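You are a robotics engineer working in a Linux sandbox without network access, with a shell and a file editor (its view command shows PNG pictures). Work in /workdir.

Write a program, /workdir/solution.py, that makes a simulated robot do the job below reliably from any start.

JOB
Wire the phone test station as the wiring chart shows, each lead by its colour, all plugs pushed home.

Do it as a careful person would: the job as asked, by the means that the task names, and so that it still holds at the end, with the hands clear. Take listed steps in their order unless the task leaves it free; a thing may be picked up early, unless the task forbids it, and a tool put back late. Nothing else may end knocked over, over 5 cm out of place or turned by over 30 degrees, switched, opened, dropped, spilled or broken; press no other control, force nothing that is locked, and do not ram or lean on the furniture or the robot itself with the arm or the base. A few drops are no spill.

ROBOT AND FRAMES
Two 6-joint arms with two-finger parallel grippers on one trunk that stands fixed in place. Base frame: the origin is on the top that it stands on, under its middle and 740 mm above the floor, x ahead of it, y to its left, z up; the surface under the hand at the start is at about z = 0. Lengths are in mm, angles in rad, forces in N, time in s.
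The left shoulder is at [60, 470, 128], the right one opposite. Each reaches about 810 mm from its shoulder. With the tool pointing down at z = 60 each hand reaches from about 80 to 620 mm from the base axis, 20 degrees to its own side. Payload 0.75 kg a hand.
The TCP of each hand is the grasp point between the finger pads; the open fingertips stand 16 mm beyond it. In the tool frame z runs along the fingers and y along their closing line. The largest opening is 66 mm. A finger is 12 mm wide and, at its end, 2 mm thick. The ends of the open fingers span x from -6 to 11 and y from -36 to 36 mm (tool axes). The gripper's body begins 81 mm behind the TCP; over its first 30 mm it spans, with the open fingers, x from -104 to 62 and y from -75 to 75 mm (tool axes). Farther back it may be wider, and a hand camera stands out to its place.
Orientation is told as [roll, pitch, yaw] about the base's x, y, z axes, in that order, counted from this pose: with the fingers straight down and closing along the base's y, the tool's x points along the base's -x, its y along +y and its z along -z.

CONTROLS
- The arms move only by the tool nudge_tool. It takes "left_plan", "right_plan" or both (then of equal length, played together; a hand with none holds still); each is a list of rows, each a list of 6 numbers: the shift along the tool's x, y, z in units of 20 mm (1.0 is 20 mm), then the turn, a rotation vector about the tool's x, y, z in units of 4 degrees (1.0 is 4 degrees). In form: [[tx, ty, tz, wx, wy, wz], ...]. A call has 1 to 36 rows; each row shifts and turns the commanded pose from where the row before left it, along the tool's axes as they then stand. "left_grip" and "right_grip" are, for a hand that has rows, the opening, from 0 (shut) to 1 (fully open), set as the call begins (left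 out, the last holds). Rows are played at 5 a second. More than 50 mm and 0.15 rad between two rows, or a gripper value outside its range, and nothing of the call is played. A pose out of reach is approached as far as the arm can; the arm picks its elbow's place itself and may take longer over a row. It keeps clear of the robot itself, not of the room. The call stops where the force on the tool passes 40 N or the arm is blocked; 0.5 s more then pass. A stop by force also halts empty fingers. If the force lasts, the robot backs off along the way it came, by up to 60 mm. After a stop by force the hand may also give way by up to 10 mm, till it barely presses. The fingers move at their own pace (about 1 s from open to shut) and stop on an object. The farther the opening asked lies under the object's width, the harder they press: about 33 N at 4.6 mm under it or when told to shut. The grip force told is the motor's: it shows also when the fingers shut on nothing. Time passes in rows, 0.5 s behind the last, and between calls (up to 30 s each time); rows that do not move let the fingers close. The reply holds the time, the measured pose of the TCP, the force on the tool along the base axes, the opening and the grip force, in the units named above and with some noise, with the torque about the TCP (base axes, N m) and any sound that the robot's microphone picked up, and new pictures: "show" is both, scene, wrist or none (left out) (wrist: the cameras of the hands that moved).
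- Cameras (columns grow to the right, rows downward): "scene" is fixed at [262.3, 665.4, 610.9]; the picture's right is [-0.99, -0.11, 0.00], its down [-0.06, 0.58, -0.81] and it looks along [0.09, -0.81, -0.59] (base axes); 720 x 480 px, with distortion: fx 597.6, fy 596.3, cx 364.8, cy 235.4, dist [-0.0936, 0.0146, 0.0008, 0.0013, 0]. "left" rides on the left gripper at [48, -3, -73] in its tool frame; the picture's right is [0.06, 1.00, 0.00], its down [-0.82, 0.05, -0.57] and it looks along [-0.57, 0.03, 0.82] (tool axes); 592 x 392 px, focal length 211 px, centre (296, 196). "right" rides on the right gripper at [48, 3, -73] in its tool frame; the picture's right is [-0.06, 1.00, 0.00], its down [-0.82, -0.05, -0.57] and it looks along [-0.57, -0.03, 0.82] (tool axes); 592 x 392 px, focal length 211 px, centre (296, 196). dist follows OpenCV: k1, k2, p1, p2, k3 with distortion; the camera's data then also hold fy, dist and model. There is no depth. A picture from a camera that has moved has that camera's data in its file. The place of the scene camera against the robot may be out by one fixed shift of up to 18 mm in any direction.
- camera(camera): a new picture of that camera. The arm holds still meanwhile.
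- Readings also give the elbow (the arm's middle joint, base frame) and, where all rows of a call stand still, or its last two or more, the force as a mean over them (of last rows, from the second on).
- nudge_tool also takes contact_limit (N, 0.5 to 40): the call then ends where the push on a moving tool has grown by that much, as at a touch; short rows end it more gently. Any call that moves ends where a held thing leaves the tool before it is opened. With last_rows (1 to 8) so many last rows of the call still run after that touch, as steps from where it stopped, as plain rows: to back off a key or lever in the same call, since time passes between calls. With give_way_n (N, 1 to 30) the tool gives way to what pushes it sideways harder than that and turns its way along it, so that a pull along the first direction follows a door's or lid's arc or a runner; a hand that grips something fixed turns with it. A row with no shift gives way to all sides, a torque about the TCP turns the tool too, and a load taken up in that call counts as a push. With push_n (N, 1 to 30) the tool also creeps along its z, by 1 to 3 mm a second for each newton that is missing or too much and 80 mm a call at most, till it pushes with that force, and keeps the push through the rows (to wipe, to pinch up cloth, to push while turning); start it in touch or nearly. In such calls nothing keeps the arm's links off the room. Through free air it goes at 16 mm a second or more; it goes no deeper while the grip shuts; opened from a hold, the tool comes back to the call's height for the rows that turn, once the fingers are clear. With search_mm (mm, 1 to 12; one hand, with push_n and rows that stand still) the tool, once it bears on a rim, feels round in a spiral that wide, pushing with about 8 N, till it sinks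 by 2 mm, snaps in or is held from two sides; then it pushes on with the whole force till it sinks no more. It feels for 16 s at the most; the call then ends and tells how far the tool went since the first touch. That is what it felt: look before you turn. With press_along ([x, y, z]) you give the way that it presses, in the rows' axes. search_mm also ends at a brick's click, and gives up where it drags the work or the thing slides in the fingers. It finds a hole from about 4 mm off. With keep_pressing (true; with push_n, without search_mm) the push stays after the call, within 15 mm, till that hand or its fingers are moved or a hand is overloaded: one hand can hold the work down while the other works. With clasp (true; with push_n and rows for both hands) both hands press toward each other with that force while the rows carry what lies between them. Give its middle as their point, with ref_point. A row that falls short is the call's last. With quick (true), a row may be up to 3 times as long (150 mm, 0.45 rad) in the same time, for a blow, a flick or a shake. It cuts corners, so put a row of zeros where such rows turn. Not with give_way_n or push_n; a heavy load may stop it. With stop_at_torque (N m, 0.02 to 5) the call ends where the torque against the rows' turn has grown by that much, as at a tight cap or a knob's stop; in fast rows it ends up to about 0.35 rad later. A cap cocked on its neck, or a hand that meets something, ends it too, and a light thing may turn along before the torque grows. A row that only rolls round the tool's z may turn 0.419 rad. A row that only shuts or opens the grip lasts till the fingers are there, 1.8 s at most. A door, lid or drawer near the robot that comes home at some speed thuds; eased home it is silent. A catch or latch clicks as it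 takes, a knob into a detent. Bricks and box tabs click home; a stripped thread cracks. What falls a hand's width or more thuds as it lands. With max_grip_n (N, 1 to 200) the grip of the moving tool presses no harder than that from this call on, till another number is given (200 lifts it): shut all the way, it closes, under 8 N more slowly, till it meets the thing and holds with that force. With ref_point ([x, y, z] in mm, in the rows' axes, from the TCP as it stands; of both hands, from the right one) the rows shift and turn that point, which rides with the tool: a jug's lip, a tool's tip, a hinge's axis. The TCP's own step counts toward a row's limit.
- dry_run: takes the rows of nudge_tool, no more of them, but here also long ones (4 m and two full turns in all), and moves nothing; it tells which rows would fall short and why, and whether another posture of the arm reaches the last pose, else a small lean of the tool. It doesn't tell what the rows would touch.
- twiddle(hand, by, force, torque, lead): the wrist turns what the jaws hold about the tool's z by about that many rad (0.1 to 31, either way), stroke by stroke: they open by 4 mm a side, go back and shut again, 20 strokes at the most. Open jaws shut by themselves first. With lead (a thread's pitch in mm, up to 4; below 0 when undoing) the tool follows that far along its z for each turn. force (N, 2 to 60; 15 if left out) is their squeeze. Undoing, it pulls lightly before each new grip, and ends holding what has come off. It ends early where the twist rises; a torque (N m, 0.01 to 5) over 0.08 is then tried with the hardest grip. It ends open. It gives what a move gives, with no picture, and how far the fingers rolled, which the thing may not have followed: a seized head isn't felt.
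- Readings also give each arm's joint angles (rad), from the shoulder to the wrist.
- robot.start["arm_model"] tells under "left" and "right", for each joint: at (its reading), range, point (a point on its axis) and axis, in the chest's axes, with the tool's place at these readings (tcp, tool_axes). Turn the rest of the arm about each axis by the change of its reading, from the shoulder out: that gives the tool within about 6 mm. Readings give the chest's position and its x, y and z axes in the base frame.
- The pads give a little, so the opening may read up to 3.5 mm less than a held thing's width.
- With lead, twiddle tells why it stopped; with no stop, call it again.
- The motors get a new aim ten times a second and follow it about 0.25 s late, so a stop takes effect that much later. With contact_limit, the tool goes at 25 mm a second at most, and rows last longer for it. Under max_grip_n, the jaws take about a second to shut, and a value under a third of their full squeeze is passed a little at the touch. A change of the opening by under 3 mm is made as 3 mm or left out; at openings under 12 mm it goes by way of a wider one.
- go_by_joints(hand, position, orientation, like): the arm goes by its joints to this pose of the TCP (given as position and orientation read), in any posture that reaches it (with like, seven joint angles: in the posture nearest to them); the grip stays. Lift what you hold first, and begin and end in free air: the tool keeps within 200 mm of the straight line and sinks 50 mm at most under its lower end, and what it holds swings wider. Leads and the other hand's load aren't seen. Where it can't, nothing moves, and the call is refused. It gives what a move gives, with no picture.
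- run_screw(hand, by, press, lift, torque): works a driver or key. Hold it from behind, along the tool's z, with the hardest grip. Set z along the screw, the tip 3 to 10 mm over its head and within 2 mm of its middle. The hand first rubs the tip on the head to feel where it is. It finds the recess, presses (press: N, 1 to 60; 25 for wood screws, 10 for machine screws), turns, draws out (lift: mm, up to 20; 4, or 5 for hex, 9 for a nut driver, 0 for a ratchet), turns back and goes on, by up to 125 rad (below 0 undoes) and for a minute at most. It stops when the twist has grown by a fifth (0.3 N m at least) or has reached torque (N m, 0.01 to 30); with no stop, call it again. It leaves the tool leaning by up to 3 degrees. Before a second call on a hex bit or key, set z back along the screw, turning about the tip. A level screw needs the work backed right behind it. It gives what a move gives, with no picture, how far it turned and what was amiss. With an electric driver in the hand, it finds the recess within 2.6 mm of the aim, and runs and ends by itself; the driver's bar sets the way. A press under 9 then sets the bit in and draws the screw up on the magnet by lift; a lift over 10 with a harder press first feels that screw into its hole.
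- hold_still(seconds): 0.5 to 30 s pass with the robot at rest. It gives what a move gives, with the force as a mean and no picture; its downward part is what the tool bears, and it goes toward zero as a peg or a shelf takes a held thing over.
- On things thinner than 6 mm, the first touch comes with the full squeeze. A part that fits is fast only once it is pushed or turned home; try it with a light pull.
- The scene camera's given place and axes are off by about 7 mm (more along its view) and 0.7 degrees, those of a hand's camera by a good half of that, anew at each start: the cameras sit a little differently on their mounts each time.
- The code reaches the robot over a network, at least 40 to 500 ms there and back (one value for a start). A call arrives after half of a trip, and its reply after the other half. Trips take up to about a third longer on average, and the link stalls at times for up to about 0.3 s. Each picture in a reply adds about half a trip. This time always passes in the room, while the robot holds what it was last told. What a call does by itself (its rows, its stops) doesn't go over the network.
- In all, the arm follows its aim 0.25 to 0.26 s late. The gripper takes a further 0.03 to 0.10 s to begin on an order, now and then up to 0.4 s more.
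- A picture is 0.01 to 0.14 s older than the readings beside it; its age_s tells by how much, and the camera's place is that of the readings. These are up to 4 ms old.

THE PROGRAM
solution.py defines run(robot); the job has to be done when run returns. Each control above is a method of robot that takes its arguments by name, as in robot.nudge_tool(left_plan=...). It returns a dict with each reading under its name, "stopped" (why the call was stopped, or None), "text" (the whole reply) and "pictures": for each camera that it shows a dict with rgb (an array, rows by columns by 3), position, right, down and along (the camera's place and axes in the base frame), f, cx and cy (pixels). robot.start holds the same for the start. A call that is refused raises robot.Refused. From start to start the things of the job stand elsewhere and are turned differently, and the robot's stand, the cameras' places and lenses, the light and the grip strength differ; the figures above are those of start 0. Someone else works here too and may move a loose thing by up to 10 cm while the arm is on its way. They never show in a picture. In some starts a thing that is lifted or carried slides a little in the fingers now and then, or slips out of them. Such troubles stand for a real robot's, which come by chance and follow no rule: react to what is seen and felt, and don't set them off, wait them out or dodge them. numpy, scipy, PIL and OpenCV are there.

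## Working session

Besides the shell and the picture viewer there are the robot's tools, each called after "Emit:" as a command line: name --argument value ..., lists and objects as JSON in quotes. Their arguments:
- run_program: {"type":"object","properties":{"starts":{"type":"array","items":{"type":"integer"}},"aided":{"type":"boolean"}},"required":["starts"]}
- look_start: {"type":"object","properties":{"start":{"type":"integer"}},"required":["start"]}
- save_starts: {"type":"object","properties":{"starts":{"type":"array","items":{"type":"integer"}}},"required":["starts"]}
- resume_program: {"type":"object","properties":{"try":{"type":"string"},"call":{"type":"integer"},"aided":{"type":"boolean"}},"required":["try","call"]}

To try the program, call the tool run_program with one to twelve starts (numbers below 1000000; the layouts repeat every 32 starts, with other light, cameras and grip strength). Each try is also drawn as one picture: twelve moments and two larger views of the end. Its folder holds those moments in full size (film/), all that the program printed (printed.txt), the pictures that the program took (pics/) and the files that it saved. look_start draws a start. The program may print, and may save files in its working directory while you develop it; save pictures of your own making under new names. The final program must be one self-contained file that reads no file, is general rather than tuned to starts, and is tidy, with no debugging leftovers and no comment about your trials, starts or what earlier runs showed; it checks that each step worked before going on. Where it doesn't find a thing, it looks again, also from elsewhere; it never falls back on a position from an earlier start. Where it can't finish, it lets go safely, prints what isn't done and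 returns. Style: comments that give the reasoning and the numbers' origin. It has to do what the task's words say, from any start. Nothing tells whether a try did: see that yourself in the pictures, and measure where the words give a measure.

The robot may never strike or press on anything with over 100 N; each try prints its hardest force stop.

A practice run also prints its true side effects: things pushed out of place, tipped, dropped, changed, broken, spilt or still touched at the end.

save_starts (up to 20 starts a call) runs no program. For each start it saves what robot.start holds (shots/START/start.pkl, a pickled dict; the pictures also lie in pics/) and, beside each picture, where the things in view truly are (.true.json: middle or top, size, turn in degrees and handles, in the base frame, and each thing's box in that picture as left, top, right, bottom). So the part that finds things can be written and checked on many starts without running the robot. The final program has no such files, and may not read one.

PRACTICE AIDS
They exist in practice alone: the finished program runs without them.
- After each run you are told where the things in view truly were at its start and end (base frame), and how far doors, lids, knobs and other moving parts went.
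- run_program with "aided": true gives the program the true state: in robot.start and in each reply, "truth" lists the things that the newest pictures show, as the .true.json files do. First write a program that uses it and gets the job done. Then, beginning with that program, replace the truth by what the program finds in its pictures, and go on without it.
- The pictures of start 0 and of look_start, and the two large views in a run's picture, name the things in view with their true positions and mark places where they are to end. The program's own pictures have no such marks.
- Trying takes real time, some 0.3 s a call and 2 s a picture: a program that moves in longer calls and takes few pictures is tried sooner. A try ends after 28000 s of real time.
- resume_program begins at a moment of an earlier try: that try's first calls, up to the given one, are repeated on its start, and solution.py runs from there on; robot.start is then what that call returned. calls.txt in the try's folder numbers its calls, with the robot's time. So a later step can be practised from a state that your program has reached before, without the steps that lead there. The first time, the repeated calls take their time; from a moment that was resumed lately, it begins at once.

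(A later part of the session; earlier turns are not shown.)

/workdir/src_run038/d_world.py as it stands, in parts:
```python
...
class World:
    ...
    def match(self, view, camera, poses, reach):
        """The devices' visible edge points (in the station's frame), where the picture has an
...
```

Emit:
run_program --starts '[151,183,152,150,182,148,140,137,138,139,141,142]' --aided true

```text
start 151: the program ran to its end; ended at 733 s after 364 calls; force stops 0; side effects: none; picture: runs/038_start151/film.png
truly, at the start (base frame, mm): yellow test lead middle [64.0, 101.0, 3.0]; wide yellow plug middle [184.0, 77.0, 5.0], turned -118.0 degrees; narrow yellow plug middle [148.0, 16.0, 5.0], turned -118.0 degrees; black test lead middle [108.0, 192.0, 2.0]; wide black plug middle [229.0, 202.0, 5.0], turned -102.0 degrees; narrow black plug middle [213.0, 134.0, 4.0], turned -102.0 degrees; red test lead middle [83.0, -267.0, 2.0]; wide red plug middle [164.0, -177.0, 5.0], turned -59.0 degrees; narrow red plug middle [199.0, -237.0, 4.0], turned -59.0 degrees; blue test lead middle [156.0, 9.0, 2.0]; wide blue plug middle [278.0, 10.0, 5.0], turned -107.0 degrees; narrow blue plug middle [256.0, -57.0, 4.0], turned -107.0 degrees; wiring chart middle [515.0, 5.0, 162.0], turned -95.0 degrees
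truly, at the end (base frame, mm): yellow test lead middle [176.0, 190.0, 22.0]; wide yellow plug middle [280.0, 148.0, 40.0], turned -90.0 degrees; narrow yellow plug middle [279.0, 235.0, 40.0], turned -90.0 degrees; black test lead middle [174.0, -5.0, 21.0]; wide black plug middle [280.0, 92.0, 40.0], turned -90.0 degrees; narrow black plug middle [279.0, -100.0, 40.0], turned -90.0 degrees; red test lead middle [195.0, -99.0, 23.0]; wide red plug middle [280.0, -191.0, 40.0], turned -91.0 degrees; narrow red plug middle [279.0, -1.0, 40.0], turned -89.0 degrees; blue test lead middle [176.0, -278.0, 19.0]; wide blue plug middle [280.0, -315.0, 39.0], turned -90.0 degrees; narrow blue plug middle [279.0, -239.0, 40.0], turned -90.0 degrees
home 8 calls 364

start 183: the program ran to its end; ended at 1131 s after 543 calls; force stops 0; side effects: none; picture: runs/038_start183/film.png
truly, at the start (base frame, mm): yellow test lead middle [64.0, 101.0, 3.0]; wide yellow plug middle [184.0, 77.0, 5.0], turned -118.0 degrees; narrow yellow plug middle [148.0, 16.0, 5.0], turned -118.0 degrees; black test lead middle [108.0, 192.0, 2.0]; wide black plug middle [229.0, 202.0, 5.0], turned -102.0 degrees; narrow black plug middle [213.0, 134.0, 4.0], turned -102.0 degrees; red test lead middle [83.0, -267.0, 2.0]; wide red plug middle [164.0, -177.0, 5.0], turned -59.0 degrees; narrow red plug middle [199.0, -237.0, 4.0], turned -59.0 degrees; blue test lead middle [156.0, 9.0, 2.0]; wide blue plug middle [278.0, 10.0, 5.0], turned -107.0 degrees; narrow blue plug middle [256.0, -57.0, 4.0], turned -107.0 degrees; wiring chart middle [515.0, 5.0, 162.0], turned -95.0 degrees
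truly, at the end (base frame, mm): yellow test lead middle [176.0, 192.0, 21.0]; wide yellow plug middle [280.0, 148.0, 40.0], turned -90.0 degrees; narrow yellow plug middle [279.0, 235.0, 40.0], turned -90.0 degrees; black test lead middle [174.0, -4.0, 21.0]; wide black plug middle [280.0, 92.0, 39.0], turned -90.0 degrees; narrow black plug middle [279.0, -100.0, 40.0], turned -90.0 degrees; red test lead middle [188.0, -126.0, 31.0]; wide red plug middle [280.0, -191.0, 40.0], turned -90.0 degrees; narrow red plug middle [279.0, 0.0, 40.0], turned -90.0 degrees; blue test lead middle [183.0, -245.0, 26.0]; wide blue plug middle [280.0, -315.0, 40.0], turned -90.0 degrees; narrow blue plug middle [279.0, -239.0, 40.0], turned -90.0 degrees
home 8 calls 543

start 152: the program ran to its end; ended at 1331 s after 621 calls; force stops 0; side effects: none; picture: runs/038_start152/film.png
truly, at the start (base frame, mm): yellow test lead middle [252.0, 36.0, 3.0]; wide yellow plug middle [330.0, 130.0, 5.0], turned -57.0 degrees; narrow yellow plug middle [368.0, 71.0, 4.0], turned -57.0 degrees; black test lead middle [243.0, 307.0, 2.0]; wide black plug middle [360.0, 269.0, 5.0], turned -125.0 degrees; narrow black plug middle [317.0, 214.0, 4.0], turned -125.0 degrees; red test lead middle [204.0, -233.0, 2.0]; wide red plug middle [286.0, -143.0, 5.0], turned -59.0 degrees; narrow red plug middle [321.0, -204.0, 4.0], turned -59.0 degrees; blue test lead middle [272.0, -54.0, 4.0]; wide blue plug middle [363.0, -6.0, 5.0], turned -60.0 degrees; narrow blue plug middle [397.0, -67.0, 4.0], turned -60.0 degrees; wiring chart middle [659.0, 72.0, 162.0], turned -92.0 degrees
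truly, at the end (base frame, mm): yellow test lead middle [326.0, 240.0, 21.0]; wide yellow plug middle [430.0, 198.0, 40.0], turned -90.0 degrees; narrow yellow plug middle [429.0, 285.0, 40.0], turned -90.0 degrees; black test lead middle [329.0, -46.0, 13.0]; wide black plug middle [422.0, -65.0, 13.0], turned 67.0 degrees; narrow black plug middle [429.0, -50.0, 39.0], turned -90.0 degrees; red test lead middle [326.0, -126.0, 14.0]; wide red plug middle [430.0, -141.0, 40.0], turned -92.0 degrees; narrow red plug middle [329.0, -7.0, 6.0], turned -77.0 degrees; blue test lead middle [381.0, -190.0, 18.0]; wide blue plug middle [430.0, -265.0, 40.0], turned -91.0 degrees; narrow blue plug middle [429.0, -189.0, 41.0], turned -91.0 degrees; wiring chart middle [659.0, 72.0, 162.0], turned -92.0 degrees
cut short

start 150: the program ran to its end; ended at 774 s after 350 calls; force stops 0; side effects: none; picture: runs/038_start150/film.png
truly, at the start (base frame, mm): yellow test lead middle [141.0, 118.0, 4.0]; wide yellow plug middle [243.0, 178.0, 5.0], turned -74.0 degrees; narrow yellow plug middle [261.0, 111.0, 4.0], turned -74.0 degrees; black test lead middle [111.0, 235.0, 2.0]; wide black plug middle [189.0, 328.0, 5.0], turned -56.0 degrees; narrow black plug middle [226.0, 269.0, 4.0], turned -56.0 degrees; red test lead middle [75.0, -163.0, 2.0]; wide red plug middle [193.0, -132.0, 5.0], turned -92.0 degrees; narrow red plug middle [189.0, -202.0, 4.0], turned -92.0 degrees; blue test lead middle [-13.0, 131.0, 2.0]; wide blue plug middle [108.0, 129.0, 5.0], turned -108.0 degrees; narrow blue plug middle [86.0, 62.0, 4.0], turned -108.0 degrees; yellow cloth middle [232.0, 673.0, 25.0], its own corners [[273.0, 561.0, 3.0], [257.0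, 669.0, 11.0], [119.0, 748.0, 3.0], [317.0, 737.0, 3.0]], 27% lying open; power bank shell middle [215.0, -825.0, 17.0], turned 0.0 degrees
truly, at the end (base frame, mm): yellow test lead middle [189.0, 257.0, 23.0]; wide yellow plug middle [280.0, 248.0, 39.0], turned -90.0 degrees; narrow yellow plug middle [279.0, 335.0, 40.0], turned -90.0 degrees; black test lead middle [181.0, 122.0, 22.0]; wide black plug middle [280.0, 192.0, 40.0], turned -90.0 degrees; narrow black plug middle [279.0, 0.0, 40.0], turned -91.0 degrees; red test lead middle [201.0, 8.0, 23.0]; wide red plug middle [280.0, -91.0, 40.0], turned -91.0 degrees; narrow red plug middle [279.0, 99.0, 40.0], turned -88.0 degrees; blue test lead middle [176.0, -168.0, 22.0]; wide blue plug middle [280.0, -215.0, 40.0], turned -91.0 degrees; narrow blue plug middle [279.0, -139.0, 40.0], turned -90.0 degrees; wiring chart middle [527.0, 144.0, 162.0], turned -92.0 degrees
home 8 calls 350

start 182: the program ran to its end; ended at 892 s after 430 calls; force stops 0; side effects: none; picture: runs/038_start182/film.png
truly, at the start (base frame, mm): yellow test lead middle [141.0, 118.0, 4.0]; wide yellow plug middle [243.0, 178.0, 5.0], turned -74.0 degrees; narrow yellow plug middle [261.0, 111.0, 4.0], turned -74.0 degrees; black test lead middle [111.0, 235.0, 2.0]; wide black plug middle [189.0, 328.0, 5.0], turned -56.0 degrees; narrow black plug middle [226.0, 269.0, 4.0], turned -56.0 degrees; red test lead middle [75.0, -163.0, 2.0]; wide red plug middle [193.0, -132.0, 5.0], turned -92.0 degrees; narrow red plug middle [189.0, -202.0, 4.0], turned -92.0 degrees; blue test lead middle [-13.0, 131.0, 2.0]; wide blue plug middle [108.0, 129.0, 5.0], turned -108.0 degrees; narrow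 blue plug middle [86.0, 62.0, 4.0], turned -108.0 degrees; yellow cloth middle [232.0, 673.0, 25.0], its own corners [[273.0, 561.0, 3.0], [257.0, 669.0, 11.0], [119.0, 748.0, 3.0], [317.0, 737.0, 3.0]], 27% lying open; wiring chart middle [527.0, 144.0, 162.0], turned -92.0 degrees
truly, at the end (base frame, mm): yellow test lead middle [191.0, 254.0, 24.0]; wide yellow plug middle [280.0, 248.0, 40.0], turned -90.0 degrees; narrow yellow plug middle [279.0, 335.0, 41.0], turned -89.0 degrees; black test lead middle [180.0, 119.0, 21.0]; wide black plug middle [280.0, 192.0, 40.0], turned -90.0 degrees; narrow black plug middle [279.0, 0.0, 40.0], turned -91.0 degrees; red test lead middle [203.0, 11.0, 22.0]; wide red plug middle [280.0, -91.0, 40.0], turned -91.0 degrees; narrow red plug middle [279.0, 100.0, 40.0], turned -89.0 degrees; blue test lead middle [176.0, -186.0, 20.0]; wide blue plug middle [280.0, -215.0, 39.0], turned -90.0 degrees; narrow blue plug middle [279.0, -139.0, 40.0], turned -89.0 degrees; yellow cloth middle [232.0, 673.0, 25.0], its own corners [[273.0, 561.0, 3.0], [257.0, 669.0, 11.0], [119.0, 748.0, 3.0], [317.0, 737.0, 3.0]], 27% lying open; wiring chart middle [527.0, 144.0, 162.0], turned -92.0 degrees
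home 8 calls 430

start 148: the program ran to its end; ended at 674 s after 305 calls; force stops 0; side effects: none; picture: runs/038_start148/film.png
truly, at the start (base frame, mm): yellow test lead middle [206.0, 92.0, 3.0]; wide yellow plug middle [343.0, 103.0, 5.0], turned -99.0 degrees; narrow yellow plug middle [292.0, 29.0, 4.0], turned -95.0 degrees; black test lead middle [227.0, 288.0, 2.0]; wide black plug middle [342.0, 248.0, 5.0], turned -126.0 degrees; narrow black plug middle [300.0, 192.0, 4.0], turned -126.0 degrees; red test lead middle [193.0, -129.0, 2.0]; wide red plug middle [313.0, -108.0, 5.0], turned -97.0 degrees; narrow red plug middle [303.0, -177.0, 4.0], turned -97.0 degrees; blue test lead middle [155.0, 26.0, 2.0]; wide blue plug middle [268.0, 72.0, 5.0], turned -88.0 degrees; narrow blue plug middle [273.0, 1.0, 4.0], turned -85.0 degrees; wiring chart middle [662.0, 83.0, 162.0], turned -88.0 degrees
truly, at the end (base frame, mm): yellow test lead middle [327.0, 232.0, 22.0]; wide yellow plug middle [430.0, 198.0, 40.0], turned -90.0 degrees; narrow yellow plug middle [429.0, 285.0, 40.0], turned -90.0 degrees; black test lead middle [324.0, 45.0, 20.0]; wide black plug middle [430.0, 142.0, 39.0], turned -90.0 degrees; narrow black plug middle [429.0, -50.0, 40.0], turned -91.0 degrees; red test lead middle [345.0, -49.0, 23.0]; wide red plug middle [430.0, -141.0, 40.0], turned -91.0 degrees; narrow red plug middle [429.0, 49.0, 40.0], turned -89.0 degrees; blue test lead middle [325.0, -227.0, 20.0]; narrow blue plug middle [429.0, -189.0, 40.0], turned -90.0 degrees; yellow cloth middle [382.0, 623.0, 25.0], its own corners [[423.0, 511.0, 3.0], [407.0, 619.0, 11.0], [269.0, 698.0, 3.0], [467.0, 687.0, 3.0]], 27%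 lying open
home 8 calls 305

start 140: the program ran to its end; ended at 1238 s after 621 calls; force stops 0; side effects: st black lead wide is still touched; picture: runs/038_start140/film.png
truly, at the start (base frame, mm): yellow test lead middle [269.0, 45.0, 3.0]; wide yellow plug middle [385.0, 6.0, 5.0], turned -126.0 degrees; narrow yellow plug middle [342.0, -50.0, 4.0], turned -125.0 degrees; black test lead middle [278.0, 125.0, 3.0]; wide black plug middle [368.0, 205.0, 5.0], turned -65.0 degrees; narrow black plug middle [398.0, 142.0, 4.0], turned -65.0 degrees; red test lead middle [165.0, -195.0, 2.0]; wide red plug middle [281.0, -231.0, 5.0], turned -124.0 degrees; narrow red plug middle [240.0, -289.0, 4.0], turned -124.0 degrees; blue test lead middle [217.0, -77.0, 2.0]; wide blue plug middle [335.0, -103.0, 5.0], turned -119.0 degrees; narrow blue plug middle [300.0, -164.0, 4.0], turned -119.0 degrees; wiring chart middle [667.0, -74.0, 162.0], turned -91.0 degrees
truly, at the end (base frame, mm): yellow test lead middle [326.0, 145.0, 21.0]; wide yellow plug middle [430.0, 98.0, 40.0], turned -90.0 degrees; narrow yellow plug middle [429.0, 185.0, 40.0], turned -90.0 degrees; black test lead middle [300.0, -70.0, 35.0]; wide black plug middle [339.0, 42.0, 60.0], turned -75.0 degrees; narrow black plug middle [429.0, -149.0, 40.0], turned 88.0 degrees; red test lead middle [342.0, -143.0, 30.0]; wide red plug middle [430.0, -241.0, 40.0], turned -91.0 degrees; narrow red plug middle [429.0, -50.0, 39.0], turned -90.0 degrees; blue test lead middle [325.0, -322.0, 22.0]; wide blue plug middle [430.0, -365.0, 41.0], turned -91.0 degrees; narrow blue plug middle [429.0, -289.0, 40.0], turned -90.0 degrees; wiring chart middle [667.0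, -74.0, 162.0], turned -91.0 degrees
cut short

start 137: the program ran to its end; ended at 596 s after 293 calls; force stops 0; side effects: none; picture: runs/038_start137/film.png
truly, at the start (base frame, mm): yellow test lead middle [127.0, 196.0, 2.0]; wide yellow plug middle [247.0, 178.0, 5.0], turned -115.0 degrees; narrow yellow plug middle [216.0, 116.0, 4.0], turned -115.0 degrees; black test lead middle [144.0, 282.0, 2.0]; wide black plug middle [263.0, 306.0, 5.0], turned -95.0 degrees; narrow black plug middle [255.0, 237.0, 4.0], turned -95.0 degrees; red test lead middle [182.0, -106.0, 2.0]; wide red plug middle [299.0, -75.0, 5.0], turned -92.0 degrees; narrow red plug middle [296.0, -144.0, 4.0], turned -92.0 degrees; blue test lead middle [182.0, 72.0, 2.0]; wide blue plug middle [303.0, 98.0, 5.0], turned -97.0 degrees; narrow blue plug middle [293.0, 29.0, 4.0], turned -97.0 degrees; wiring chart middle [550.0, 128.0, 162.0], turned -88.0 degrees; yellow cloth middle [282.0, 673.0, 25.0], its own corners [[323.0, 561.0, 3.0], [307.0, 669.0, 11.0], [169.0, 748.0, 3.0], [367.0, 737.0, 3.0]], 27% lying open
truly, at the end (base frame, mm): yellow test lead middle [226.0, 298.0, 22.0]; wide yellow plug middle [330.0, 248.0, 40.0], turned -90.0 degrees; narrow yellow plug middle [329.0, 335.0, 40.0], turned -90.0 degrees; black test lead middle [224.0, 96.0, 19.0]; wide black plug middle [330.0, 192.0, 40.0], turned -90.0 degrees; narrow black plug middle [329.0, 0.0, 40.0], turned -91.0 degrees; red test lead middle [243.0, 3.0, 29.0]; wide red plug middle [330.0, -91.0, 40.0], turned -90.0 degrees; narrow red plug middle [329.0, 100.0, 40.0], turned -90.0 degrees; blue test lead middle [225.0, -182.0, 21.0]; wide blue plug middle [330.0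, -215.0, 40.0], turned -90.0 degrees; narrow blue plug middle [329.0, -139.0, 40.0], turned -90.0 degrees; yellow cloth middle [282.0, 673.0, 25.0], its own corners [[323.0, 561.0, 3.0], [307.0, 669.0, 11.0], [169.0, 748.0, 3.0], [367.0, 737.0, 3.0]], 27% lying open; wiring chart middle [550.0, 128.0, 162.0], turned -88.0 degrees
home 8 calls 293

start 138: the program ran to its end; ended at 681 s after 325 calls; force stops 0; side effects: none; picture: runs/038_start138/film.png
truly, at the start (base frame, mm): yellow test lead middle [197.0, -11.0, 3.0]; wide yellow plug middle [309.0, 38.0, 5.0], turned -84.0 degrees; narrow yellow plug middle [316.0, -32.0, 4.0], turned -84.0 degrees; black test lead middle [209.0, 206.0, 2.0]; wide black plug middle [327.0, 179.0, 5.0], turned -120.0 degrees; narrow black plug middle [292.0, 119.0, 4.0], turned -120.0 degrees; red test lead middle [186.0, -163.0, 2.0]; wide red plug middle [304.0, -193.0, 5.0], turned -121.0 degrees; narrow red plug middle [266.0, -253.0, 4.0], turned -121.0 degrees; blue test lead middle [137.0, -39.0, 2.0]; wide blue plug middle [257.0, -19.0, 5.0], turned -98.0 degrees; narrow blue plug middle [246.0, -89.0, 4.0], turned -98.0 degrees; wiring chart middle [625.0, 16.0, 162.0], turned -93.0 degrees
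truly, at the end (base frame, mm): yellow test lead middle [277.0, 180.0, 21.0]; wide yellow plug middle [380.0, 148.0, 39.0], turned -90.0 degrees; narrow yellow plug middle [379.0, 235.0, 40.0], turned -90.0 degrees; black test lead middle [274.0, -5.0, 21.0]; wide black plug middle [380.0, 92.0, 40.0], turned -90.0 degrees; narrow black plug middle [379.0, -100.0, 40.0], turned -90.0 degrees; red test lead middle [296.0, -97.0, 23.0]; wide red plug middle [380.0, -191.0, 40.0], turned -91.0 degrees; narrow red plug middle [379.0, 0.0, 40.0], turned -90.0 degrees; blue test lead middle [275.0, -273.0, 21.0]; wide blue plug middle [381.0, -315.0, 40.0], turned -90.0 degrees; narrow blue plug middle [379.0, -239.0, 40.0], turned -90.0 degrees; yellow cloth middle [331.0, 573.0, 25.0], its own corners [[373.0, 461.0, 3.0], [357.0, 569.0, 11.0], [219.0, 648.0, 3.0], [417.0, 637.0, 3.0]], 27% lying open
home 8 calls 325

start 139: the program ran to its end; ended at 711 s after 348 calls; force stops 0; side effects: none; picture: runs/038_start139/film.png
truly, at the start (base frame, mm): yellow test lead middle [181.0, 160.0, 2.0]; wide yellow plug middle [297.0, 125.0, 5.0], turned -123.0 degrees; narrow yellow plug middle [258.0, 67.0, 4.0], turned -123.0 degrees; black test lead middle [135.0, 269.0, 2.0]; wide black plug middle [254.0, 295.0, 5.0], turned -94.0 degrees; narrow black plug middle [247.0, 225.0, 4.0], turned -94.0 degrees; red test lead middle [119.0, -177.0, 3.0]; wide red plug middle [236.0, -167.0, 5.0], turned -99.0 degrees; narrow red plug middle [229.0, -229.0, 4.0], turned -102.0 degrees; blue test lead middle [127.0, -91.0, 4.0]; wide blue plug middle [224.0, -18.0, 5.0], turned -69.0 degrees; narrow blue plug middle [248.0, -84.0, 4.0],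 turned -71.0 degrees; wiring chart middle [534.0, 57.0, 162.0], turned -90.0 degrees
truly, at the end (base frame, mm): yellow test lead middle [225.0, 241.0, 22.0]; wide yellow plug middle [330.0, 198.0, 40.0], turned -90.0 degrees; narrow yellow plug middle [329.0, 285.0, 40.0], turned -90.0 degrees; black test lead middle [223.0, 47.0, 19.0]; wide black plug middle [330.0, 142.0, 39.0], turned -90.0 degrees; narrow black plug middle [328.0, -49.0, 40.0], turned -92.0 degrees; red test lead middle [242.0, -47.0, 28.0]; wide red plug middle [330.0, -141.0, 40.0], turned -91.0 degrees; narrow red plug middle [329.0, 50.0, 39.0], turned -90.0 degrees; blue test lead middle [225.0, -219.0, 21.0]; wide blue plug middle [330.0, -265.0, 40.0], turned -91.0 degrees; narrow blue plug middle [329.0, -189.0, 40.0], turned -90.0 degrees; yellow cloth middle [281.0, 623.0, 25.0], its own corners [[323.0, 511.0, 3.0], [307.0, 619.0, 11.0], [169.0, 698.0, 3.0], [367.0, 687.0, 3.0]], 27% lying open
home 8 calls 348

start 141: the program ran to its end; ended at 656 s after 321 calls; force stops 0; side effects: none; picture: runs/038_start141/film.png
truly, at the start (base frame, mm): yellow test lead middle [147.0, 3.0, 2.0]; wide yellow plug middle [236.0, 86.0, 5.0], turned -64.0 degrees; narrow yellow plug middle [266.0, 23.0, 4.0], turned -64.0 degrees; black test lead middle [143.0, 205.0, 2.0]; wide black plug middle [245.0, 271.0, 5.0], turned -74.0 degrees; narrow black plug middle [263.0, 203.0, 4.0], turned -74.0 degrees; red test lead middle [183.0, -148.0, 3.0]; wide red plug middle [301.0, -187.0, 5.0], turned -121.0 degrees; narrow red plug middle [256.0, -238.0, 4.0], turned -125.0 degrees; blue test lead middle [185.0, -85.0, 3.0]; wide blue plug middle [308.0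, -65.0, 5.0], turned -97.0 degrees; narrow blue plug middle [293.0, -128.0, 4.0], turned -95.0 degrees; wiring chart middle [550.0, 73.0, 162.0], turned -92.0 degrees
truly, at the end (base frame, mm): yellow test lead middle [227.0, 231.0, 20.0]; wide yellow plug middle [330.0, 198.0, 39.0], turned -90.0 degrees; narrow yellow plug middle [329.0, 285.0, 40.0], turned -90.0 degrees; black test lead middle [224.0, 46.0, 20.0]; wide black plug middle [330.0, 142.0, 40.0], turned -90.0 degrees; narrow black plug middle [329.0, -50.0, 40.0], turned -91.0 degrees; red test lead middle [246.0, -47.0, 23.0]; wide red plug middle [330.0, -141.0, 40.0], turned -91.0 degrees; narrow red plug middle [329.0, 49.0, 40.0], turned -88.0 degrees; blue test lead middle [225.0, -225.0, 21.0]; wide blue plug middle [330.0, -265.0, 40.0], turned -90.0 degrees; narrow blue plug middle [329.0, -189.0, 40.0], turned -90.0 degrees; yellow cloth middle [282.0, 623.0, 25.0], its own corners [[323.0, 511.0, 3.0], [307.0, 619.0, 11.0], [169.0, 698.0, 3.0], [367.0, 687.0, 3.0]], 27% lying open
home 8 calls 321

start 142: the program ran to its end; ended at 571 s after 266 calls; force stops 0; side effects: none; picture: runs/038_start142/film.png
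truly, at the start (base frame, mm): yellow test lead middle [129.0, 165.0, 2.0]; wide yellow plug middle [250.0, 145.0, 5.0], turned -110.0 degrees; narrow yellow plug middle [218.0, 85.0, 4.0], turned -117.0 degrees; black test lead middle [103.0, 294.0, 2.0]; wide black plug middle [239.0, 284.0, 5.0], turned -101.0 degrees; narrow black plug middle [183.0, 231.0, 4.0], turned -101.0 degrees; red test lead middle [108.0, -196.0, 2.0]; wide red plug middle [208.0, -126.0, 5.0], turned -72.0 degrees; narrow red plug middle [228.0, -193.0, 4.0], turned -72.0 degrees; blue test lead middle [196.0, 1.0, 2.0]; wide blue plug middle [315.0, -27.0, 5.0], turned -120.0 degrees; narrow blue plug middle [278.0, -87.0, 4.0], turned -120.0 degrees; wiring chart middle [575.0, 6.0, 162.0], turned -89.0 degrees; yellow cloth middle [281.0, 623.0, 25.0], its own corners [[323.0, 511.0, 3.0], [307.0, 619.0, 11.0], [169.0, 698.0, 3.0], [367.0, 687.0, 3.0]], 27% lying open
truly, at the end (base frame, mm): yellow test lead middle [226.0, 242.0, 22.0]; wide yellow plug middle [330.0, 198.0, 40.0], turned -90.0 degrees; narrow yellow plug middle [329.0, 285.0, 40.0], turned -90.0 degrees; black test lead middle [224.0, 46.0, 21.0]; wide black plug middle [330.0, 142.0, 41.0], turned -90.0 degrees; narrow black plug middle [329.0, -50.0, 40.0], turned -90.0 degrees; red test lead middle [240.0, -49.0, 30.0]; wide red plug middle [330.0, -141.0, 40.0], turned -90.0 degrees; narrow red plug middle [329.0, 50.0, 40.0], turned -90.0 degrees; blue test lead middle [226.0, -220.0, 22.0]; wide blue plug middle [331.0, -265.0, 40.0], turned -90.0 degrees; narrow blue plug middle [329.0, -189.0, 40.0], turned -90.0 degrees; yellow cloth middle [281.0, 623.0, 25.0], its own corners [[323.0, 511.0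, 3.0], [307.0, 619.0, 11.0], [169.0, 698.0, 3.0], [367.0, 687.0, 3.0]], 27% lying open
home 8 calls 266
```

```bash
cd /workdir; cp -r src src_run038; python3 sm.py 038 152 140 183 182 151 | fold -w 230
```

```text
== 140 | S yellow/black black/yellow| 21 Y>READER c0 UNLINK| S black/yellow| PASS blue red -326| 49 B>IN c0 P shift| 69 B>POWER c0 !80 the plug sits too askew in the| 86 B>POWER c0 +| 111 R>OUT c0 +| PASS black yellow -86| 142 K>p
ink c0 shift| 160 K>pink c4 +| 186 K>PHONE c158 P shift !191 the plug isn't where it was| 194 K>PHONE c87 P shift-CABLE w1.6| 203 K>PHONE c0 P shift| 222 Y>READER c0 +| 247 Y>battery c0 +| 272 K>PHONE c2 w17.6| 289 K>PHONE c0 w17.
6| 306 K>PHONE c0 w17.6| 321 K>PHONE c0 w7.8| 335 K>PHONE c0 !338 something is in the fingers' way| 341 K>PHONE c0 shift w7.8| 355 K>PHONE c0 w7.8| 369 K>PHONE c5 w7.8| 384 R>green c66 +| 412 B>IN c0 +| I 440 green 0.84 1.7 0| 446
 K>PHONE c0 w7.8| 460 K>PHONE c4 w7.8| 474 K>PHONE c11 w7.8| 488 K>PHONE c0 w7.8| 502 K>PHONE c0 w7.8| 517 K>PHONE c10 w8.0| 531 K>PHONE c0 w8.0| 545 K>PHONE c0 w8.0| I 563 green 0.9 1.7 1| 584 K>PHONE c28 w7.8| 598 K>PHONE c10 w8
.0| 613 K>PHONE c0 w7.8
== 151 | S yellow/blue| PASS yellow black 240| 21 Y>READER c0 P shift| 39 Y>battery c42 P shift| PASS blue red -268| 62 B>IN c0 P shift| 80 B>POWER c0 +| 107 R>OUT c0 +| 131 R>green c0 +| 160 B>IN c70 shift-CABLE w1.6| 169 B>IN c5
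0 shift-CABLE w1.7| 178 B>IN c0 +| 205 K>pink c0 shift| 221 K>pink c0 shift| 235 K>pink c0 +| 258 K>PHONE c0 +| 282 Y>battery c0 +| 305 Y>READER c188 +| I 338 POWER 0.87 2.1 -5
== 152 | S yellow/blue blue/yellow| 21 Y>battery c0 UNLINK| S blue/yellow| PASS blue red -239| 51 B>IN c0 P shift| 69 B>POWER c0 +| 95 R>OUT c0 +| PASS black yellow -66| 125 K>pink c0 P shift| 146 K>PHONE c0 P shift| 179 Y>READER 
c0 +| 203 Y>battery c0 +| 233 K>pink c0 - + shift-CABLE| 296 K>it c0 w0.0 !304 the fingers are 0.0 mm apart on| 308 R>green c145 - - - - !364 the plug doesn't go in| 371 R>green c0 w13.2| 387 R>green c0 w13.4| 402 R>green c0 w13.4
| 417 R>green c0 w13.4| 432 R>green c0 w13.4| 447 R>green c0 w13.4| 463 R>green c0 w13.4| 489 B>IN c0 +| I 521 pink 0.52 1.6 0| 543 K>PHONE c0 shift-CABLE w0.0 !549 the fingers are 0.0 mm apart on| 552 K>PHONE c0 shift-CABLE w0.0 
!559 the fingers are 0.0 mm apart on| 598 R>green c44 !609 the plug doesn't sit well in the| 615 R>green c2
== 182 | S yellow/blue| PASS yellow black 367| 21 Y>READER c0 P shift| 38 Y>battery c0 P shift| PASS blue red -233| 45 B>IN c0 P shift shift-CABLE| 86 B>it c0 w3.8| 97 R>OUT c0 +| 120 R>green c0 shift| 136 R>green c0 +| 165 B>IN c
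0 +| 188 B>POWER c129 - +| 223 K>pink c0 +| 250 K>PHONE c0 - +| 283 Y>READER c0 +| 305 Y>battery c0 !314 the plug sits too askew in the| 320 Y>battery c0 !331 the plug doesn't sit well in the| 337 Y>battery c0 - - !370 the plug si
ts too askew in the| 376 Y>battery c0 w13.1| 394 Y>battery c0 +
== 183 | S yellow/blue| PASS yellow black 239| 21 Y>READER c0 P shift| 38 Y>battery c41 P shift| PASS blue red -270| 61 B>IN c0 P shift| 80 B>POWER c0 +| 106 R>OUT c0 +| 129 R>green c0 +| 152 B>IN c29 shift-CABLE w1.6| 162 B>IN c6
2 shift-CABLE w1.8| 172 B>IN c84 - - - - - !247 the plug doesn't go in| 253 B>IN c19 +| 278 K>pink c0 shift| 294 K>pink c0 +| 319 K>PHONE c0 +| 344 Y>battery c0 +| 369 Y>READER c177 +| I 399 IN 0.45 0.9 -1| I 400 IN 0.52 0.6 2| I 
402 POWER 0.0 10.0 -12| I 403 POWER 0.0 10.0 -12| I 404 POWER 0.0 10.0 -12 shift-CABLE| 424 B>it c0 w1.8| 446 B>POWER c115 +| I 474 green 0.0 8.0 -12| I 475 green 0.0 8.0 -12| I 476 green 0.0 8.0 -12| I 479 OUT 0.95 1.6 4| 483 R>g
reen c0 +| I 515 OUT 0.95 1.8 4
```

```bash
cd /workdir && python3 tr.py 038 140 | grep "^K" | fold -w 230; cat show.py; cat src/c_hand.py; grep -n "black\|tip\|tilt\|spot" runs/038_start140/notes.txt | grep -v saw | cut -c1-140 | head -70
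```

```text
Kw 0:(368,205,5;0) 154:(348,205,5;0) 170:(352,174,9;0) 200:(338,120,11;0) 214:(273,-96,23;0) 216:(275,-99,6;0) 218:(287,-84,8;0) 285:(249,6,18;0) 286:(248,14,9;0) 303:(318,36,21;0) 304:(321,42,8;0) 317:(363,23,14;0) 332:(325,54,21
;0) 333:(327,42,9;0) 352:(331,68,19;0) 353:(334,58,9;0) 366:(359,87,16;0) 379:(344,38,17;0) 457:(325,67,20;0) 458:(325,55,9;0) 471:(358,86,20;0) 472:(351,92,9;0) 484:(360,53,18;0) 498:(307,78,24;0) 500:(305,80,12;0) 514:(313,37,20
;0) 515:(312,26,9;0) 528:(329,70,20;0) 529:(326,75,9;0) 541:(330,41,16;0) 557:(326,69,19;0) 558:(326,51,9;0) 595:(360,85,19;0) 596:(355,90,9;0) 609:(344,45,18;0)
Kn 0:(398,142,4;0) 154:(305,-98,21;0) 156:(304,-98,7;0) 158:(322,-89,6;0) 173:(418,-150,40;0)
import sys
from off import *
def sheet(run,start,idx,box=None,z=1.0,cols=4,path='view/a.png',gamma=0.7):
    L=log(run,start); ims=[]
    for i in idx:
        if i>=len(L) or not L[i][2].get('pictures'): continue
        im=up(pic(L,i)['rgb'])
        if box: im=im[box[1]:box[3],box[0]:box[2]]
        im=np.uint8((im/255.)**gamma*255)
        ims.append(lab(cv2.resize(im,None,fx=z,fy=z,interpolation=cv2.INTER_CUBIC if z>1 else cv2.INTER_AREA),i))
    montage(ims,cols,path)
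if __name__=='__main__':
    a=sys.argv; idx=[]
    for w in a[3].split(','):
        idx+=list(range(int(w.split('-')[0]),int(w.split('-')[1])+1)) if '-' in w else [int(w)]
    if len(a)>4 and a[4]=='c': sheet(int(a[1]),int(a[2]),idx,(216,130,376,290),2.0,4)
    elif len(a)>4 and a[4]=='f': sheet(int(a[1]),int(a[2]),idx,None,1.0,2)
    else: sheet(int(a[1]),int(a[2]),idx,None,0.7,3)


# ---------------------------------------------------------------- hands

# A finger's outline in the tool's frame, y counted outward from half the opening. These corners
# were triangulated from hand camera pictures at several openings, with the tip set 16 mm out.
FINGER_ROOT, TIP_FAR, TIP_NEAR, FINGER_BACK = np.array(
    [[-17.7, 4.9, -40.0], [1.2, 0.0, 14.0], [11.0, 0.6, 16.0], [17.8, 17.7, -20.0]])


def gripper_points(opening):
    """Points on the fingers, the camera and the gripper's body, in the tool's frame."""
    finger = np.vstack([np.linspace((11, 2, 16), (18, 18, -20), 4), np.linspace((1, 2, 14), (-18, 8, -40), 5), (30, 35, -50)])
    points = np.vstack([finger + Y * opening / 2, (72, 25, -62), (35, 25, -55),
                        lattice([-104], (0, 25, 50, 75), (-81, -111)), lattice((-62, -20, 20, 62), [75], [-81])])
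    return np.vstack([points, points * [1, -1, 1]])


class Hand(Arm):
    """An arm with its camera."""

    def __init__(self, robot, side):
        super().__init__(robot, side)
        self.sign = 1 if side == "left" else -1
        picture = robot.start["pictures"][side]
        axes = np.transpose([picture["right"], picture["down"], picture["along"]])
        self.mount = invert(self.pose) @ frame(Rotation.from_matrix(axes).as_matrix(), picture["position"])

    def room(self, pose):
        """How far the gripper is from its own shoulder. The robot stops it at 55 to 118 mm, by posture."""
        return np.linalg.norm(apply(pose, gripper_points(66)) - self.points[1], axis=1).min()

    def finger(self, s):
        corners = np.array([FINGER_ROOT, TIP_FAR, TIP_NEAR, FINGER_BACK])
        return (corners + [0, self.opening / 2, 0]) * [1, s, 1]

    def view(self, margin=2):
        """The newest picture, with the part that the gripper covers marked."""
        picture = self.reply["pictures"][self.side]
        height, width = picture["rgb"].shape[:2]
        covered = np.zeros((height, width), np.uint8)
        for s in (-1, 1):
            seen = apply(invert(self.mount), self.finger(s))
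            root, far, near, back = [picture["cx"], picture["cy"]] + picture["f"] * seen[:, :2] / seen[:, 2:] - 0.5
            up = (root - far) / np.linalg.norm(root - far)
            out = (back - near) / np.linalg.norm(back - near)
            # Some 35 pixels beyond the tip the finger's carriage takes over from its back.
            knee = near + out * 110
            outline = [far + up * 600, far, near, knee, knee + [s * 600, 0], knee + [s * 600, 600]]
            cv2.fillPoly(covered, [np.int32(np.round(np.array(outline) * 16))], 1, shift=4)
        covered[[0, -1]], covered[:, [0, -1]] = 1, 1
        covered = cv2.dilate(covered, np.ones((2 * margin + 1,) * 2, np.uint8))
        return View(picture, (1 - covered).astype(np.float32))

    def finger_points(self):
        """Points on the fingers' outline, the outline's run there, and a way that is outward."""
        points, runs, outs = [], [], []
        for s in (-1, 1):
            root, far, near, back = self.finger(s)
            for a, b, count, out in ((far, root, 14, (-s, 0)), (near, far, 4, (-s, 0)),
                                     (near, (near + back) / 2, 10, (0, -1))):
                points += list(np.linspace(a, b, count + 2)[1:-1])
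                runs += [(b - a) / np.linalg.norm(b - a)] * count
                outs += [out] * count
        return np.array(points), np.array(runs), np.array(outs)

    def find_mount(self):
        """Fits the camera's place to the fingers' outline: it is told up to 8 mm wrong."""
        picture = self.reply["pictures"][self.side]
        view = View(picture, np.pad(np.ones(np.subtract(picture["rgb"].shape[:2], 2), np.float32), 1))
        points, runs, outs = self.finger_points()
        seen = apply(invert(self.mount), points)
        run = view.project(seen + 0.1 * runs @ self.mount[:3, :3]) - view.project(seen)
        normals = run[:, ::-1] * [1, -1] / np.linalg.norm(run, axis=1)[:, None]
        normals *= np.sign(np.sum(normals * outs, 1))[:, None]
        steps = np.arange(-12, 12.1, 1.0)
        shifts = np.stack(np.meshgrid(steps, steps, steps), -1).reshape(-1, 1, 3)
        pixels = view.project(seen + shifts)
        grey = np.minimum(view.rgb.mean(2), 0.7)
        contrast = view.sample(pixels + 2 * normals, grey) - view.sample(pixels - 2 * normals, grey)
        shift = shifts[contrast.sum(1).argmax(), 0]
        for reach in (4, 3, 2, 2):
            targets, found = view.find_edges(view.project(seen + shift), normals,
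                                             np.tile(DARK, (len(seen), 1)), reach, 0.08)
            off, slope = view.misfit(seen + shift, targets, normals)
            weights = found * robust(off, reach / 2)
            shift = shift - np.linalg.solve(slope.T * weights @ slope + 0.01 * np.eye(3), slope.T * weights @ off)
        share = np.mean(found & (np.abs(off) < 0.8))
        if share > 0.6:
            self.mount = shifted(self.mount, -self.mount[:3, :3] @ shift)
        return share
12:sweep 15 yellow/black [[272.0, 78.0], [273.0, 79.0], [277.0, 83.0]] black/yellow [[197.0, 90.0]]
33:sweep 44 black/yellow [[197.0, 116.0]]
50:   spot [ 268. -362.] 0
133:pass black yellow -86
144:142 black pink phone [398. 142.] 25 merit 0.87 crossed 0 None 
146:   spot [304. -98.] -46
156:160 black pink phone [325. -87.] -91 merit 0.71 crossed 4 ('right', 0.5) 
180:186 black computer PHONE [351. 172.] 59 merit 0.76 crossed 158 None PARK [-inf -86.]
182:   spot [304. -97.] -46
189:194 black computer PHONE [352. 171.] 76 merit 0.63 crossed 87 None PARK [-inf -86.]
199:203 black computer PHONE [342. 116.] 68 merit 0.95 crossed 0 None PARK [-inf -86.]
201:   spot [274. -98.] -46
264:272 black computer PHONE [286. -84.] 9 merit 0.94 crossed 2 ('right', 0.7) 
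272:   tilt 283 -45
273:   tip 4
276:289 black computer PHONE [247.  14.] 51 merit 0.88 crossed 0 ('left', 0.5) 
285:   tilt 301 -30
286:   tip 5
289:306 black computer PHONE [320.  40.] 22 merit 0.93 crossed 0 ('left', 0.5) 
296:   tilt 316 -30
297:   tip 1
300:321 black computer PHONE [358.  22.] 39 merit 0.71 crossed 0 ('left', 0.5) 
307:   tip 3
311:335 black computer PHONE [326.  41.] 29 merit 0.83 crossed 0 ('left', 0.5) 
318:341 black computer PHONE [327.  40.] 29 merit 0.83 crossed 0 ('left', 0.5) 
320:   spot [331.  74.] 0
327:   tip 4
332:355 black computer PHONE [333.  56.] 29 merit 0.72 crossed 0 ('left', 0.5) 
339:   tip 2
343:369 black computer PHONE [352.  87.] 23 merit 0.73 crossed 5 ('left', 0.5) 
350:   tip 1
412:446 black computer PHONE [344.  38.] 25 merit 0.76 crossed 0 ('left', 0.5) 
419:   tip 3
423:460 black computer PHONE [325.  53.] 25 merit 0.71 crossed 4 ('left', 0.5) 
430:   tip 2
434:474 black computer PHONE [350.  91.] 28 merit 0.82 crossed 11 ('left', 0.5) 
441:   tip 1
444:488 black computer PHONE [360.  52.] 23 merit 0.73 crossed 0 ('left', 0.5) 
451:   tip 3
455:502 black computer PHONE [299.  83.] 27 merit 0.79 crossed 0 ('left', 0.5) 
462:   tip 3
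465:517 black computer PHONE [311.  24.] 9 merit 0.65 crossed 10 ('left', 0.5) 
472:   tip 2
475:531 black computer PHONE [328.  75.] 19 merit 0.62 crossed 0 ('left', 0.5) 
482:   tip 1
487:545 black computer PHONE [331.  39.] 24 merit 0.64 crossed 0 ('left', 0.5) 
494:   tip 3
511:584 black computer PHONE [325.  49.] 10 merit 0.65 crossed 28 ('left', 0.5) 
518:   tip 2
522:598 black computer PHONE [354.  89.] 14 merit 0.76 crossed 10 ('left', 0.5) 
530:   tip 1
533:613 black computer PHONE [345.  42.] 2 merit 0.62 crossed 0 ('left', 0.5) 
```

```bash
cd /workdir && python3 show.py 038 140 186,194,203,272,289,306,321,341,355,446,474,545
```

```text
(no output)
```

View /workdir/view/a.png

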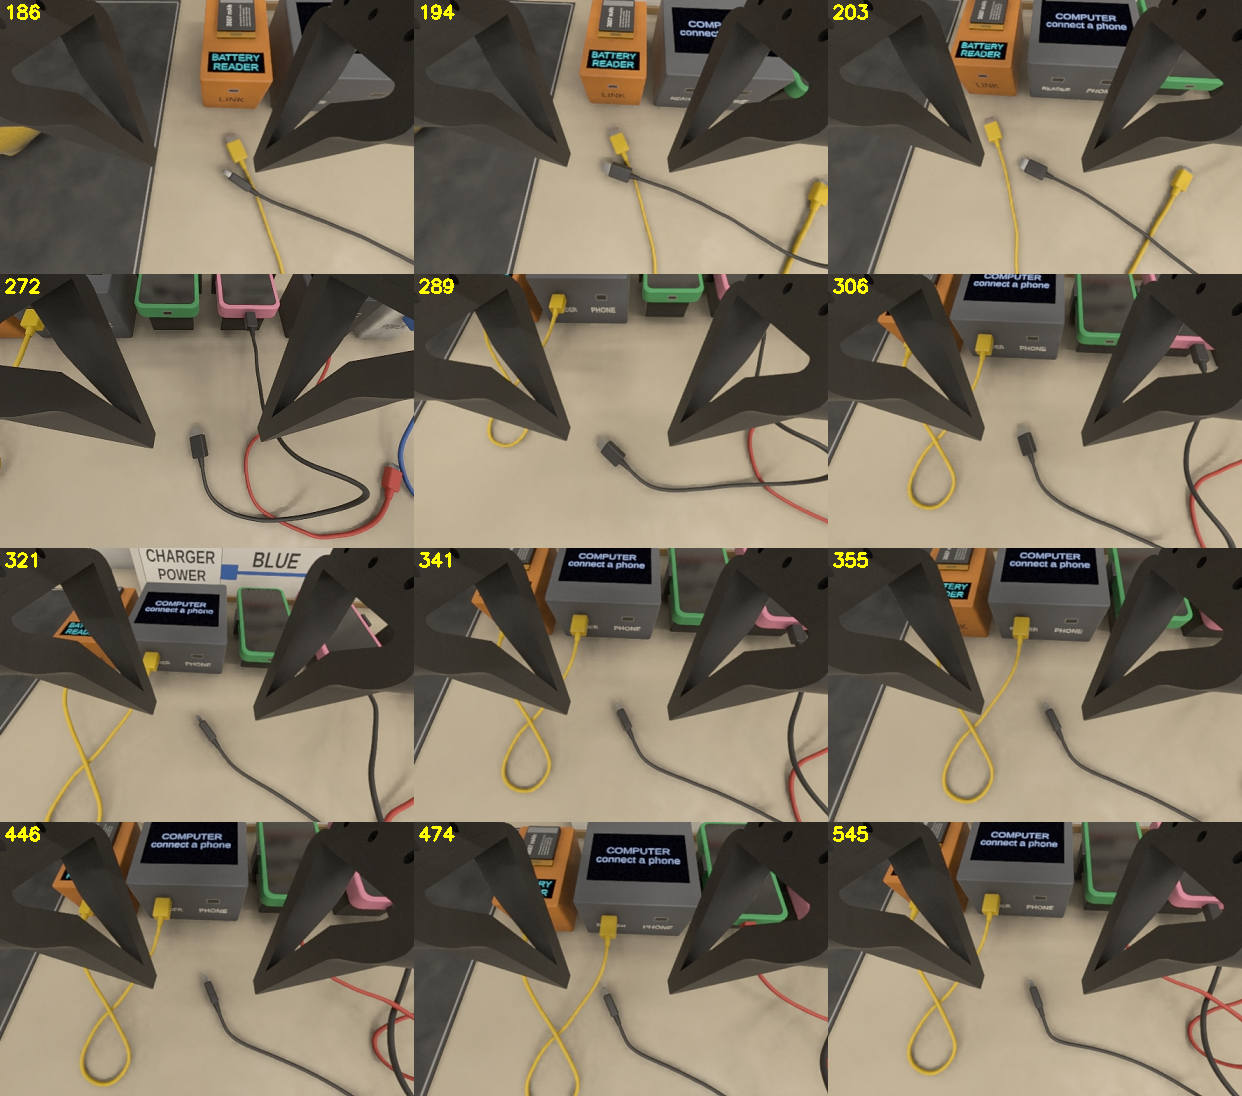

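```bash
cd /workdir && python3 - <<'E'
import glob,re
tot=0
for f in sorted(glob.glob('runs/0*_start*/notes.txt')):
    run=int(f[5:8])
    if run not in (27,28,29,30,31,37,38): continue
    tot+=1
    seq={}; cur=None
    for l in open(f):
        m=re.match(r'(\d+) (yellow|black|red|blue) (.*?) \[',l)
        if m: cur=(m.group(2),m.group(3).split()[-1]); cable=False; n=m.group(1)
        if 'cable' in l[:10]: cable=True
        m=re.match(r'   shut (\d+) ([\d.]+)',l)
        if m and cur and not cable:
            w=float(m.group(2)); wide=cur[1] in('READER','PHONE','OUT','POWER')
            W=15.9 if wide else 11.4
            k='F' if abs(w-W)<=0.7 else ('T%.1f'%w if w>W else ('S' if 5.5<w<9.5 else '?%.1f'%w))
            seq.setdefault(cur,[]).append(k)
        m=re.match(r'   tilt \d+ (-?\d+)',l)
        if m: seq[cur][-1]+='(%s)'%m.group(1)
        m=re.match(r'   tip (\d+)',l)
        if m: seq[cur][-1]+='/'+m.group(1)
    for k,v in seq.items():
        if any(x[0] in 'TS' for x in v): print(f[5:-10],k,' '.join(v))
print(tot)
E
```

```text
027_start12 ('black', 'phone') S S S/3 F
027_start12 ('black', 'PHONE') T16.8 F
028_start24 ('blue', 'IN') F F T15.9
028_start24 ('red', 'OUT') T16.9 T17.2 F
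028_start44 ('black', 'phone') F T12.8 S/5 F
028_start44 ('black', 'PHONE') T17.6 T17.6 T16.6 T17.8 T17.5 F
029_start36 ('black', 'PHONE') F F S/3 S/3 S/4 S/1 S/3 S/3 S/1 S/1 S/3
029_start56 ('black', 'PHONE') F S/5 S/2 F ?11.5
029_start86 ('yellow', 'LINK') F F F F F F F F S/3 T12.9 T12.9 T12.9 F
030_start42 ('yellow', 'LINK') S/4 F
030_start48 ('blue', 'IN') F S/3 S/4 S/5 S/3 S/3 S/4 S/3
030_start48 ('red', 'phone') ?2.2 T13.5 T13.5 S/6 S/3 S/2 S/3 S/2 T13.2
030_start86 ('yellow', 'LINK') F F F F F F F F F F F F F F F F F F F F F F F F F T16.0
031_start44 ('black', 'phone') F T12.4(15)/7 S/1 S/1 F
031_start44 ('black', 'PHONE') F F T16.9 F
031_start76 ('black', 'phone') F T13.0(15)/7 S/4 F
031_start86 ('yellow', 'LINK') F S/3 S/3 S/1 S/1 S/1 S/2
037_start100 ('black', 'PHONE') T16.6 F
037_start108 ('black', 'phone') F T12.9(15)/7 S/1 S/2 F
037_start108 ('black', 'PHONE') T17.0 F F
038_start140 ('black', 'PHONE') F T17.6(-45)/4 T17.6(-30)/5 T17.6(-30)/1 S/3 S/4 S/2 S/1 S/3 S/2 S/1 S/3 S/3 S/2 S/1 S/3 ?11.4 S/2 S/1 S
038_start152 ('red', 'phone') F T13.2(-30)/6 T13.4(-30)/5 T13.4(-30)/2 T13.4(-30)/6 T13.4(-15)/7 T13.4(-15)/4 T13.4(-30)/5 F
038_start182 ('yellow', 'LINK') F F F T13.1(-15)/7 F
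038_start183 ('red', 'phone') F F T15.9
78
```

```bash
cd /workdir && cat devx.py; echo ------; cat xc.py | head -60; echo -----; cat off.py | head -40; cat tr.py; sed -n 268,275p runs/038_start140/calls.txt | cut -c1-200
```

```text
# ---- experiment helpers
def deg(g): return np.r_[g[:3], np.degrees(g[3:])]
def resume(robot, run, n):
    with open(f'/workdir/runs/{run}/states.pk', 'rb') as f:
        while True:
            k, s = _pk.load(f)
            if k == n: break
    robot = _Rec(robot); job = _restore(robot, s, robot.start); robot.__dict__['job'] = job
    return job
_resume = resume
def resume(robot, run, n):
    job = _resume(robot, run, n)
    for H in job.hands:
        if not hasattr(H, 'sag'): H.sag = H.lag.mean(0); H.adrift = False
    return job
------
def run(robot):
    self = resume(robot, "031_start55", 95); socket = SOCKETS["charger POWER"]
    self.held = None
    for _ in range(2): self.connect("blue", socket)
    print(open('notes.txt').read())
-----
import glob
exec(''.join(open(f).read() for f in sorted(glob.glob('/workdir/src/[a-y]_*.py'))))
from vw import log,pic,up,lab,crop,montage,load
import time
note=print
np.set_printoptions(suppress=True,precision=2,linewidth=220)
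class Fake:
    def __init__(s,o): s.start=o
def dec(o):
    o=dict(o);o['pictures']={c:{**p,'rgb':cv2.imdecode(p['rgb'],1)} for c,p in o['pictures'].items()};return o
def base(view,z): return cv2.resize(np.uint8(np.clip(view.rgb,0,1.4)**.7*200*(0.6+0.4*view.free[...,None])),None,fx=z,fy=z,interpolation=cv2.INTER_CUBIC)
def draw(W,hand,view,z=2,im=None):
    im=base(view,z);p=W.match(view,W.camera(hand),W.devices(),2)[0]
    for u in view.project(apply(invert(W.camera(hand))@W.station,p)): dot(im,u,z)
    return im
def dot(im,u,z,c=(255,0,255),r=1.0): cv2.circle(im,tuple(int(v) for v in np.round(((u+.5)*z-.5)*16)),int(16*r),c,-1,cv2.LINE_AA,4)
class Replay:
    """plays a logged run back to the program, whatever it asks for"""
    Refused=RuntimeError
    def __init__(s,L): s.L=L;s.n=0;s.start=dec(L[0][2])
    def __getattr__(s,name):
        def f(**k):
            s.n+=1
            if s.n>=len(s.L): raise StopIteration
            assert s.L[s.n][0]==name,(s.n,name,s.L[s.n][0])
            o=s.L[s.n][2]
            return dec(o) if o.get('pictures') else o
        return f
def deg(g): return np.r_[g[:3], np.degrees(g[3:])]
import pickle
exec('def _restore'+open('/workdir/dev.py').read().split('def _restore')[1].split('def _getattr')[0])
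def states(run,start):
    out={}
    with open(glob.glob(f'/workdir/runs/{run:03d}_start{start}')[0]+'/states.pk','rb') as f:
        while True:
            try: n,s=pickle.load(f); out[n]=s
            except EOFError: return out
class Run:
    def __init__(s,run,start): s.L=log(run,start); s.S=states(run,start)
    def job(s,n):
import sys,re,glob
from vw import log
import numpy as np
# tr.py RUN START [a b]: true moves of the plugs (over 12 mm), as far as pictures showed them
run,start=int(sys.argv[1]),int(sys.argv[2]); L=log(run,start)
a,b=(int(sys.argv[3]),int(sys.argv[4])) if len(sys.argv)>4 else (0,10**6)
last={}; out={}
for n,(name,k,o) in enumerate(L):
    for t in o.get('truth',[]) or []:
        m=re.match(r'(wide|narrow) (\w+) plug',t['name'])
        if not m: continue
        key=('K' if m.group(2)=='black' else m.group(2)[0].upper())+m.group(1)[0]; c=np.array(t['centre'])
        if key not in last or (np.linalg.norm(c-last[key])>12 and (c[2]<25 or abs(c[2]-40)<1)):
            last[key]=c
            if a<=n<=b: out.setdefault(key,[]).append(f"{n}:({c[0]:.0f},{c[1]:.0f},{c[2]:.0f};{t.get('turned',t.get('turn',0)):.0f})")
for k in 'Kw Kn Yw Yn Bw Bn Rw Rn'.split(): print(k,*out.get(k,[]))
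268 541.0 s nudge_tool
269 542.4 s nudge_tool
270 543.9 s nudge_tool
271 546.6 s nudge_tool
272 549.4 s nudge_tool
273 553.2 s nudge_tool
274 555.0 s nudge_tool
275 556.4 s nudge_tool
```

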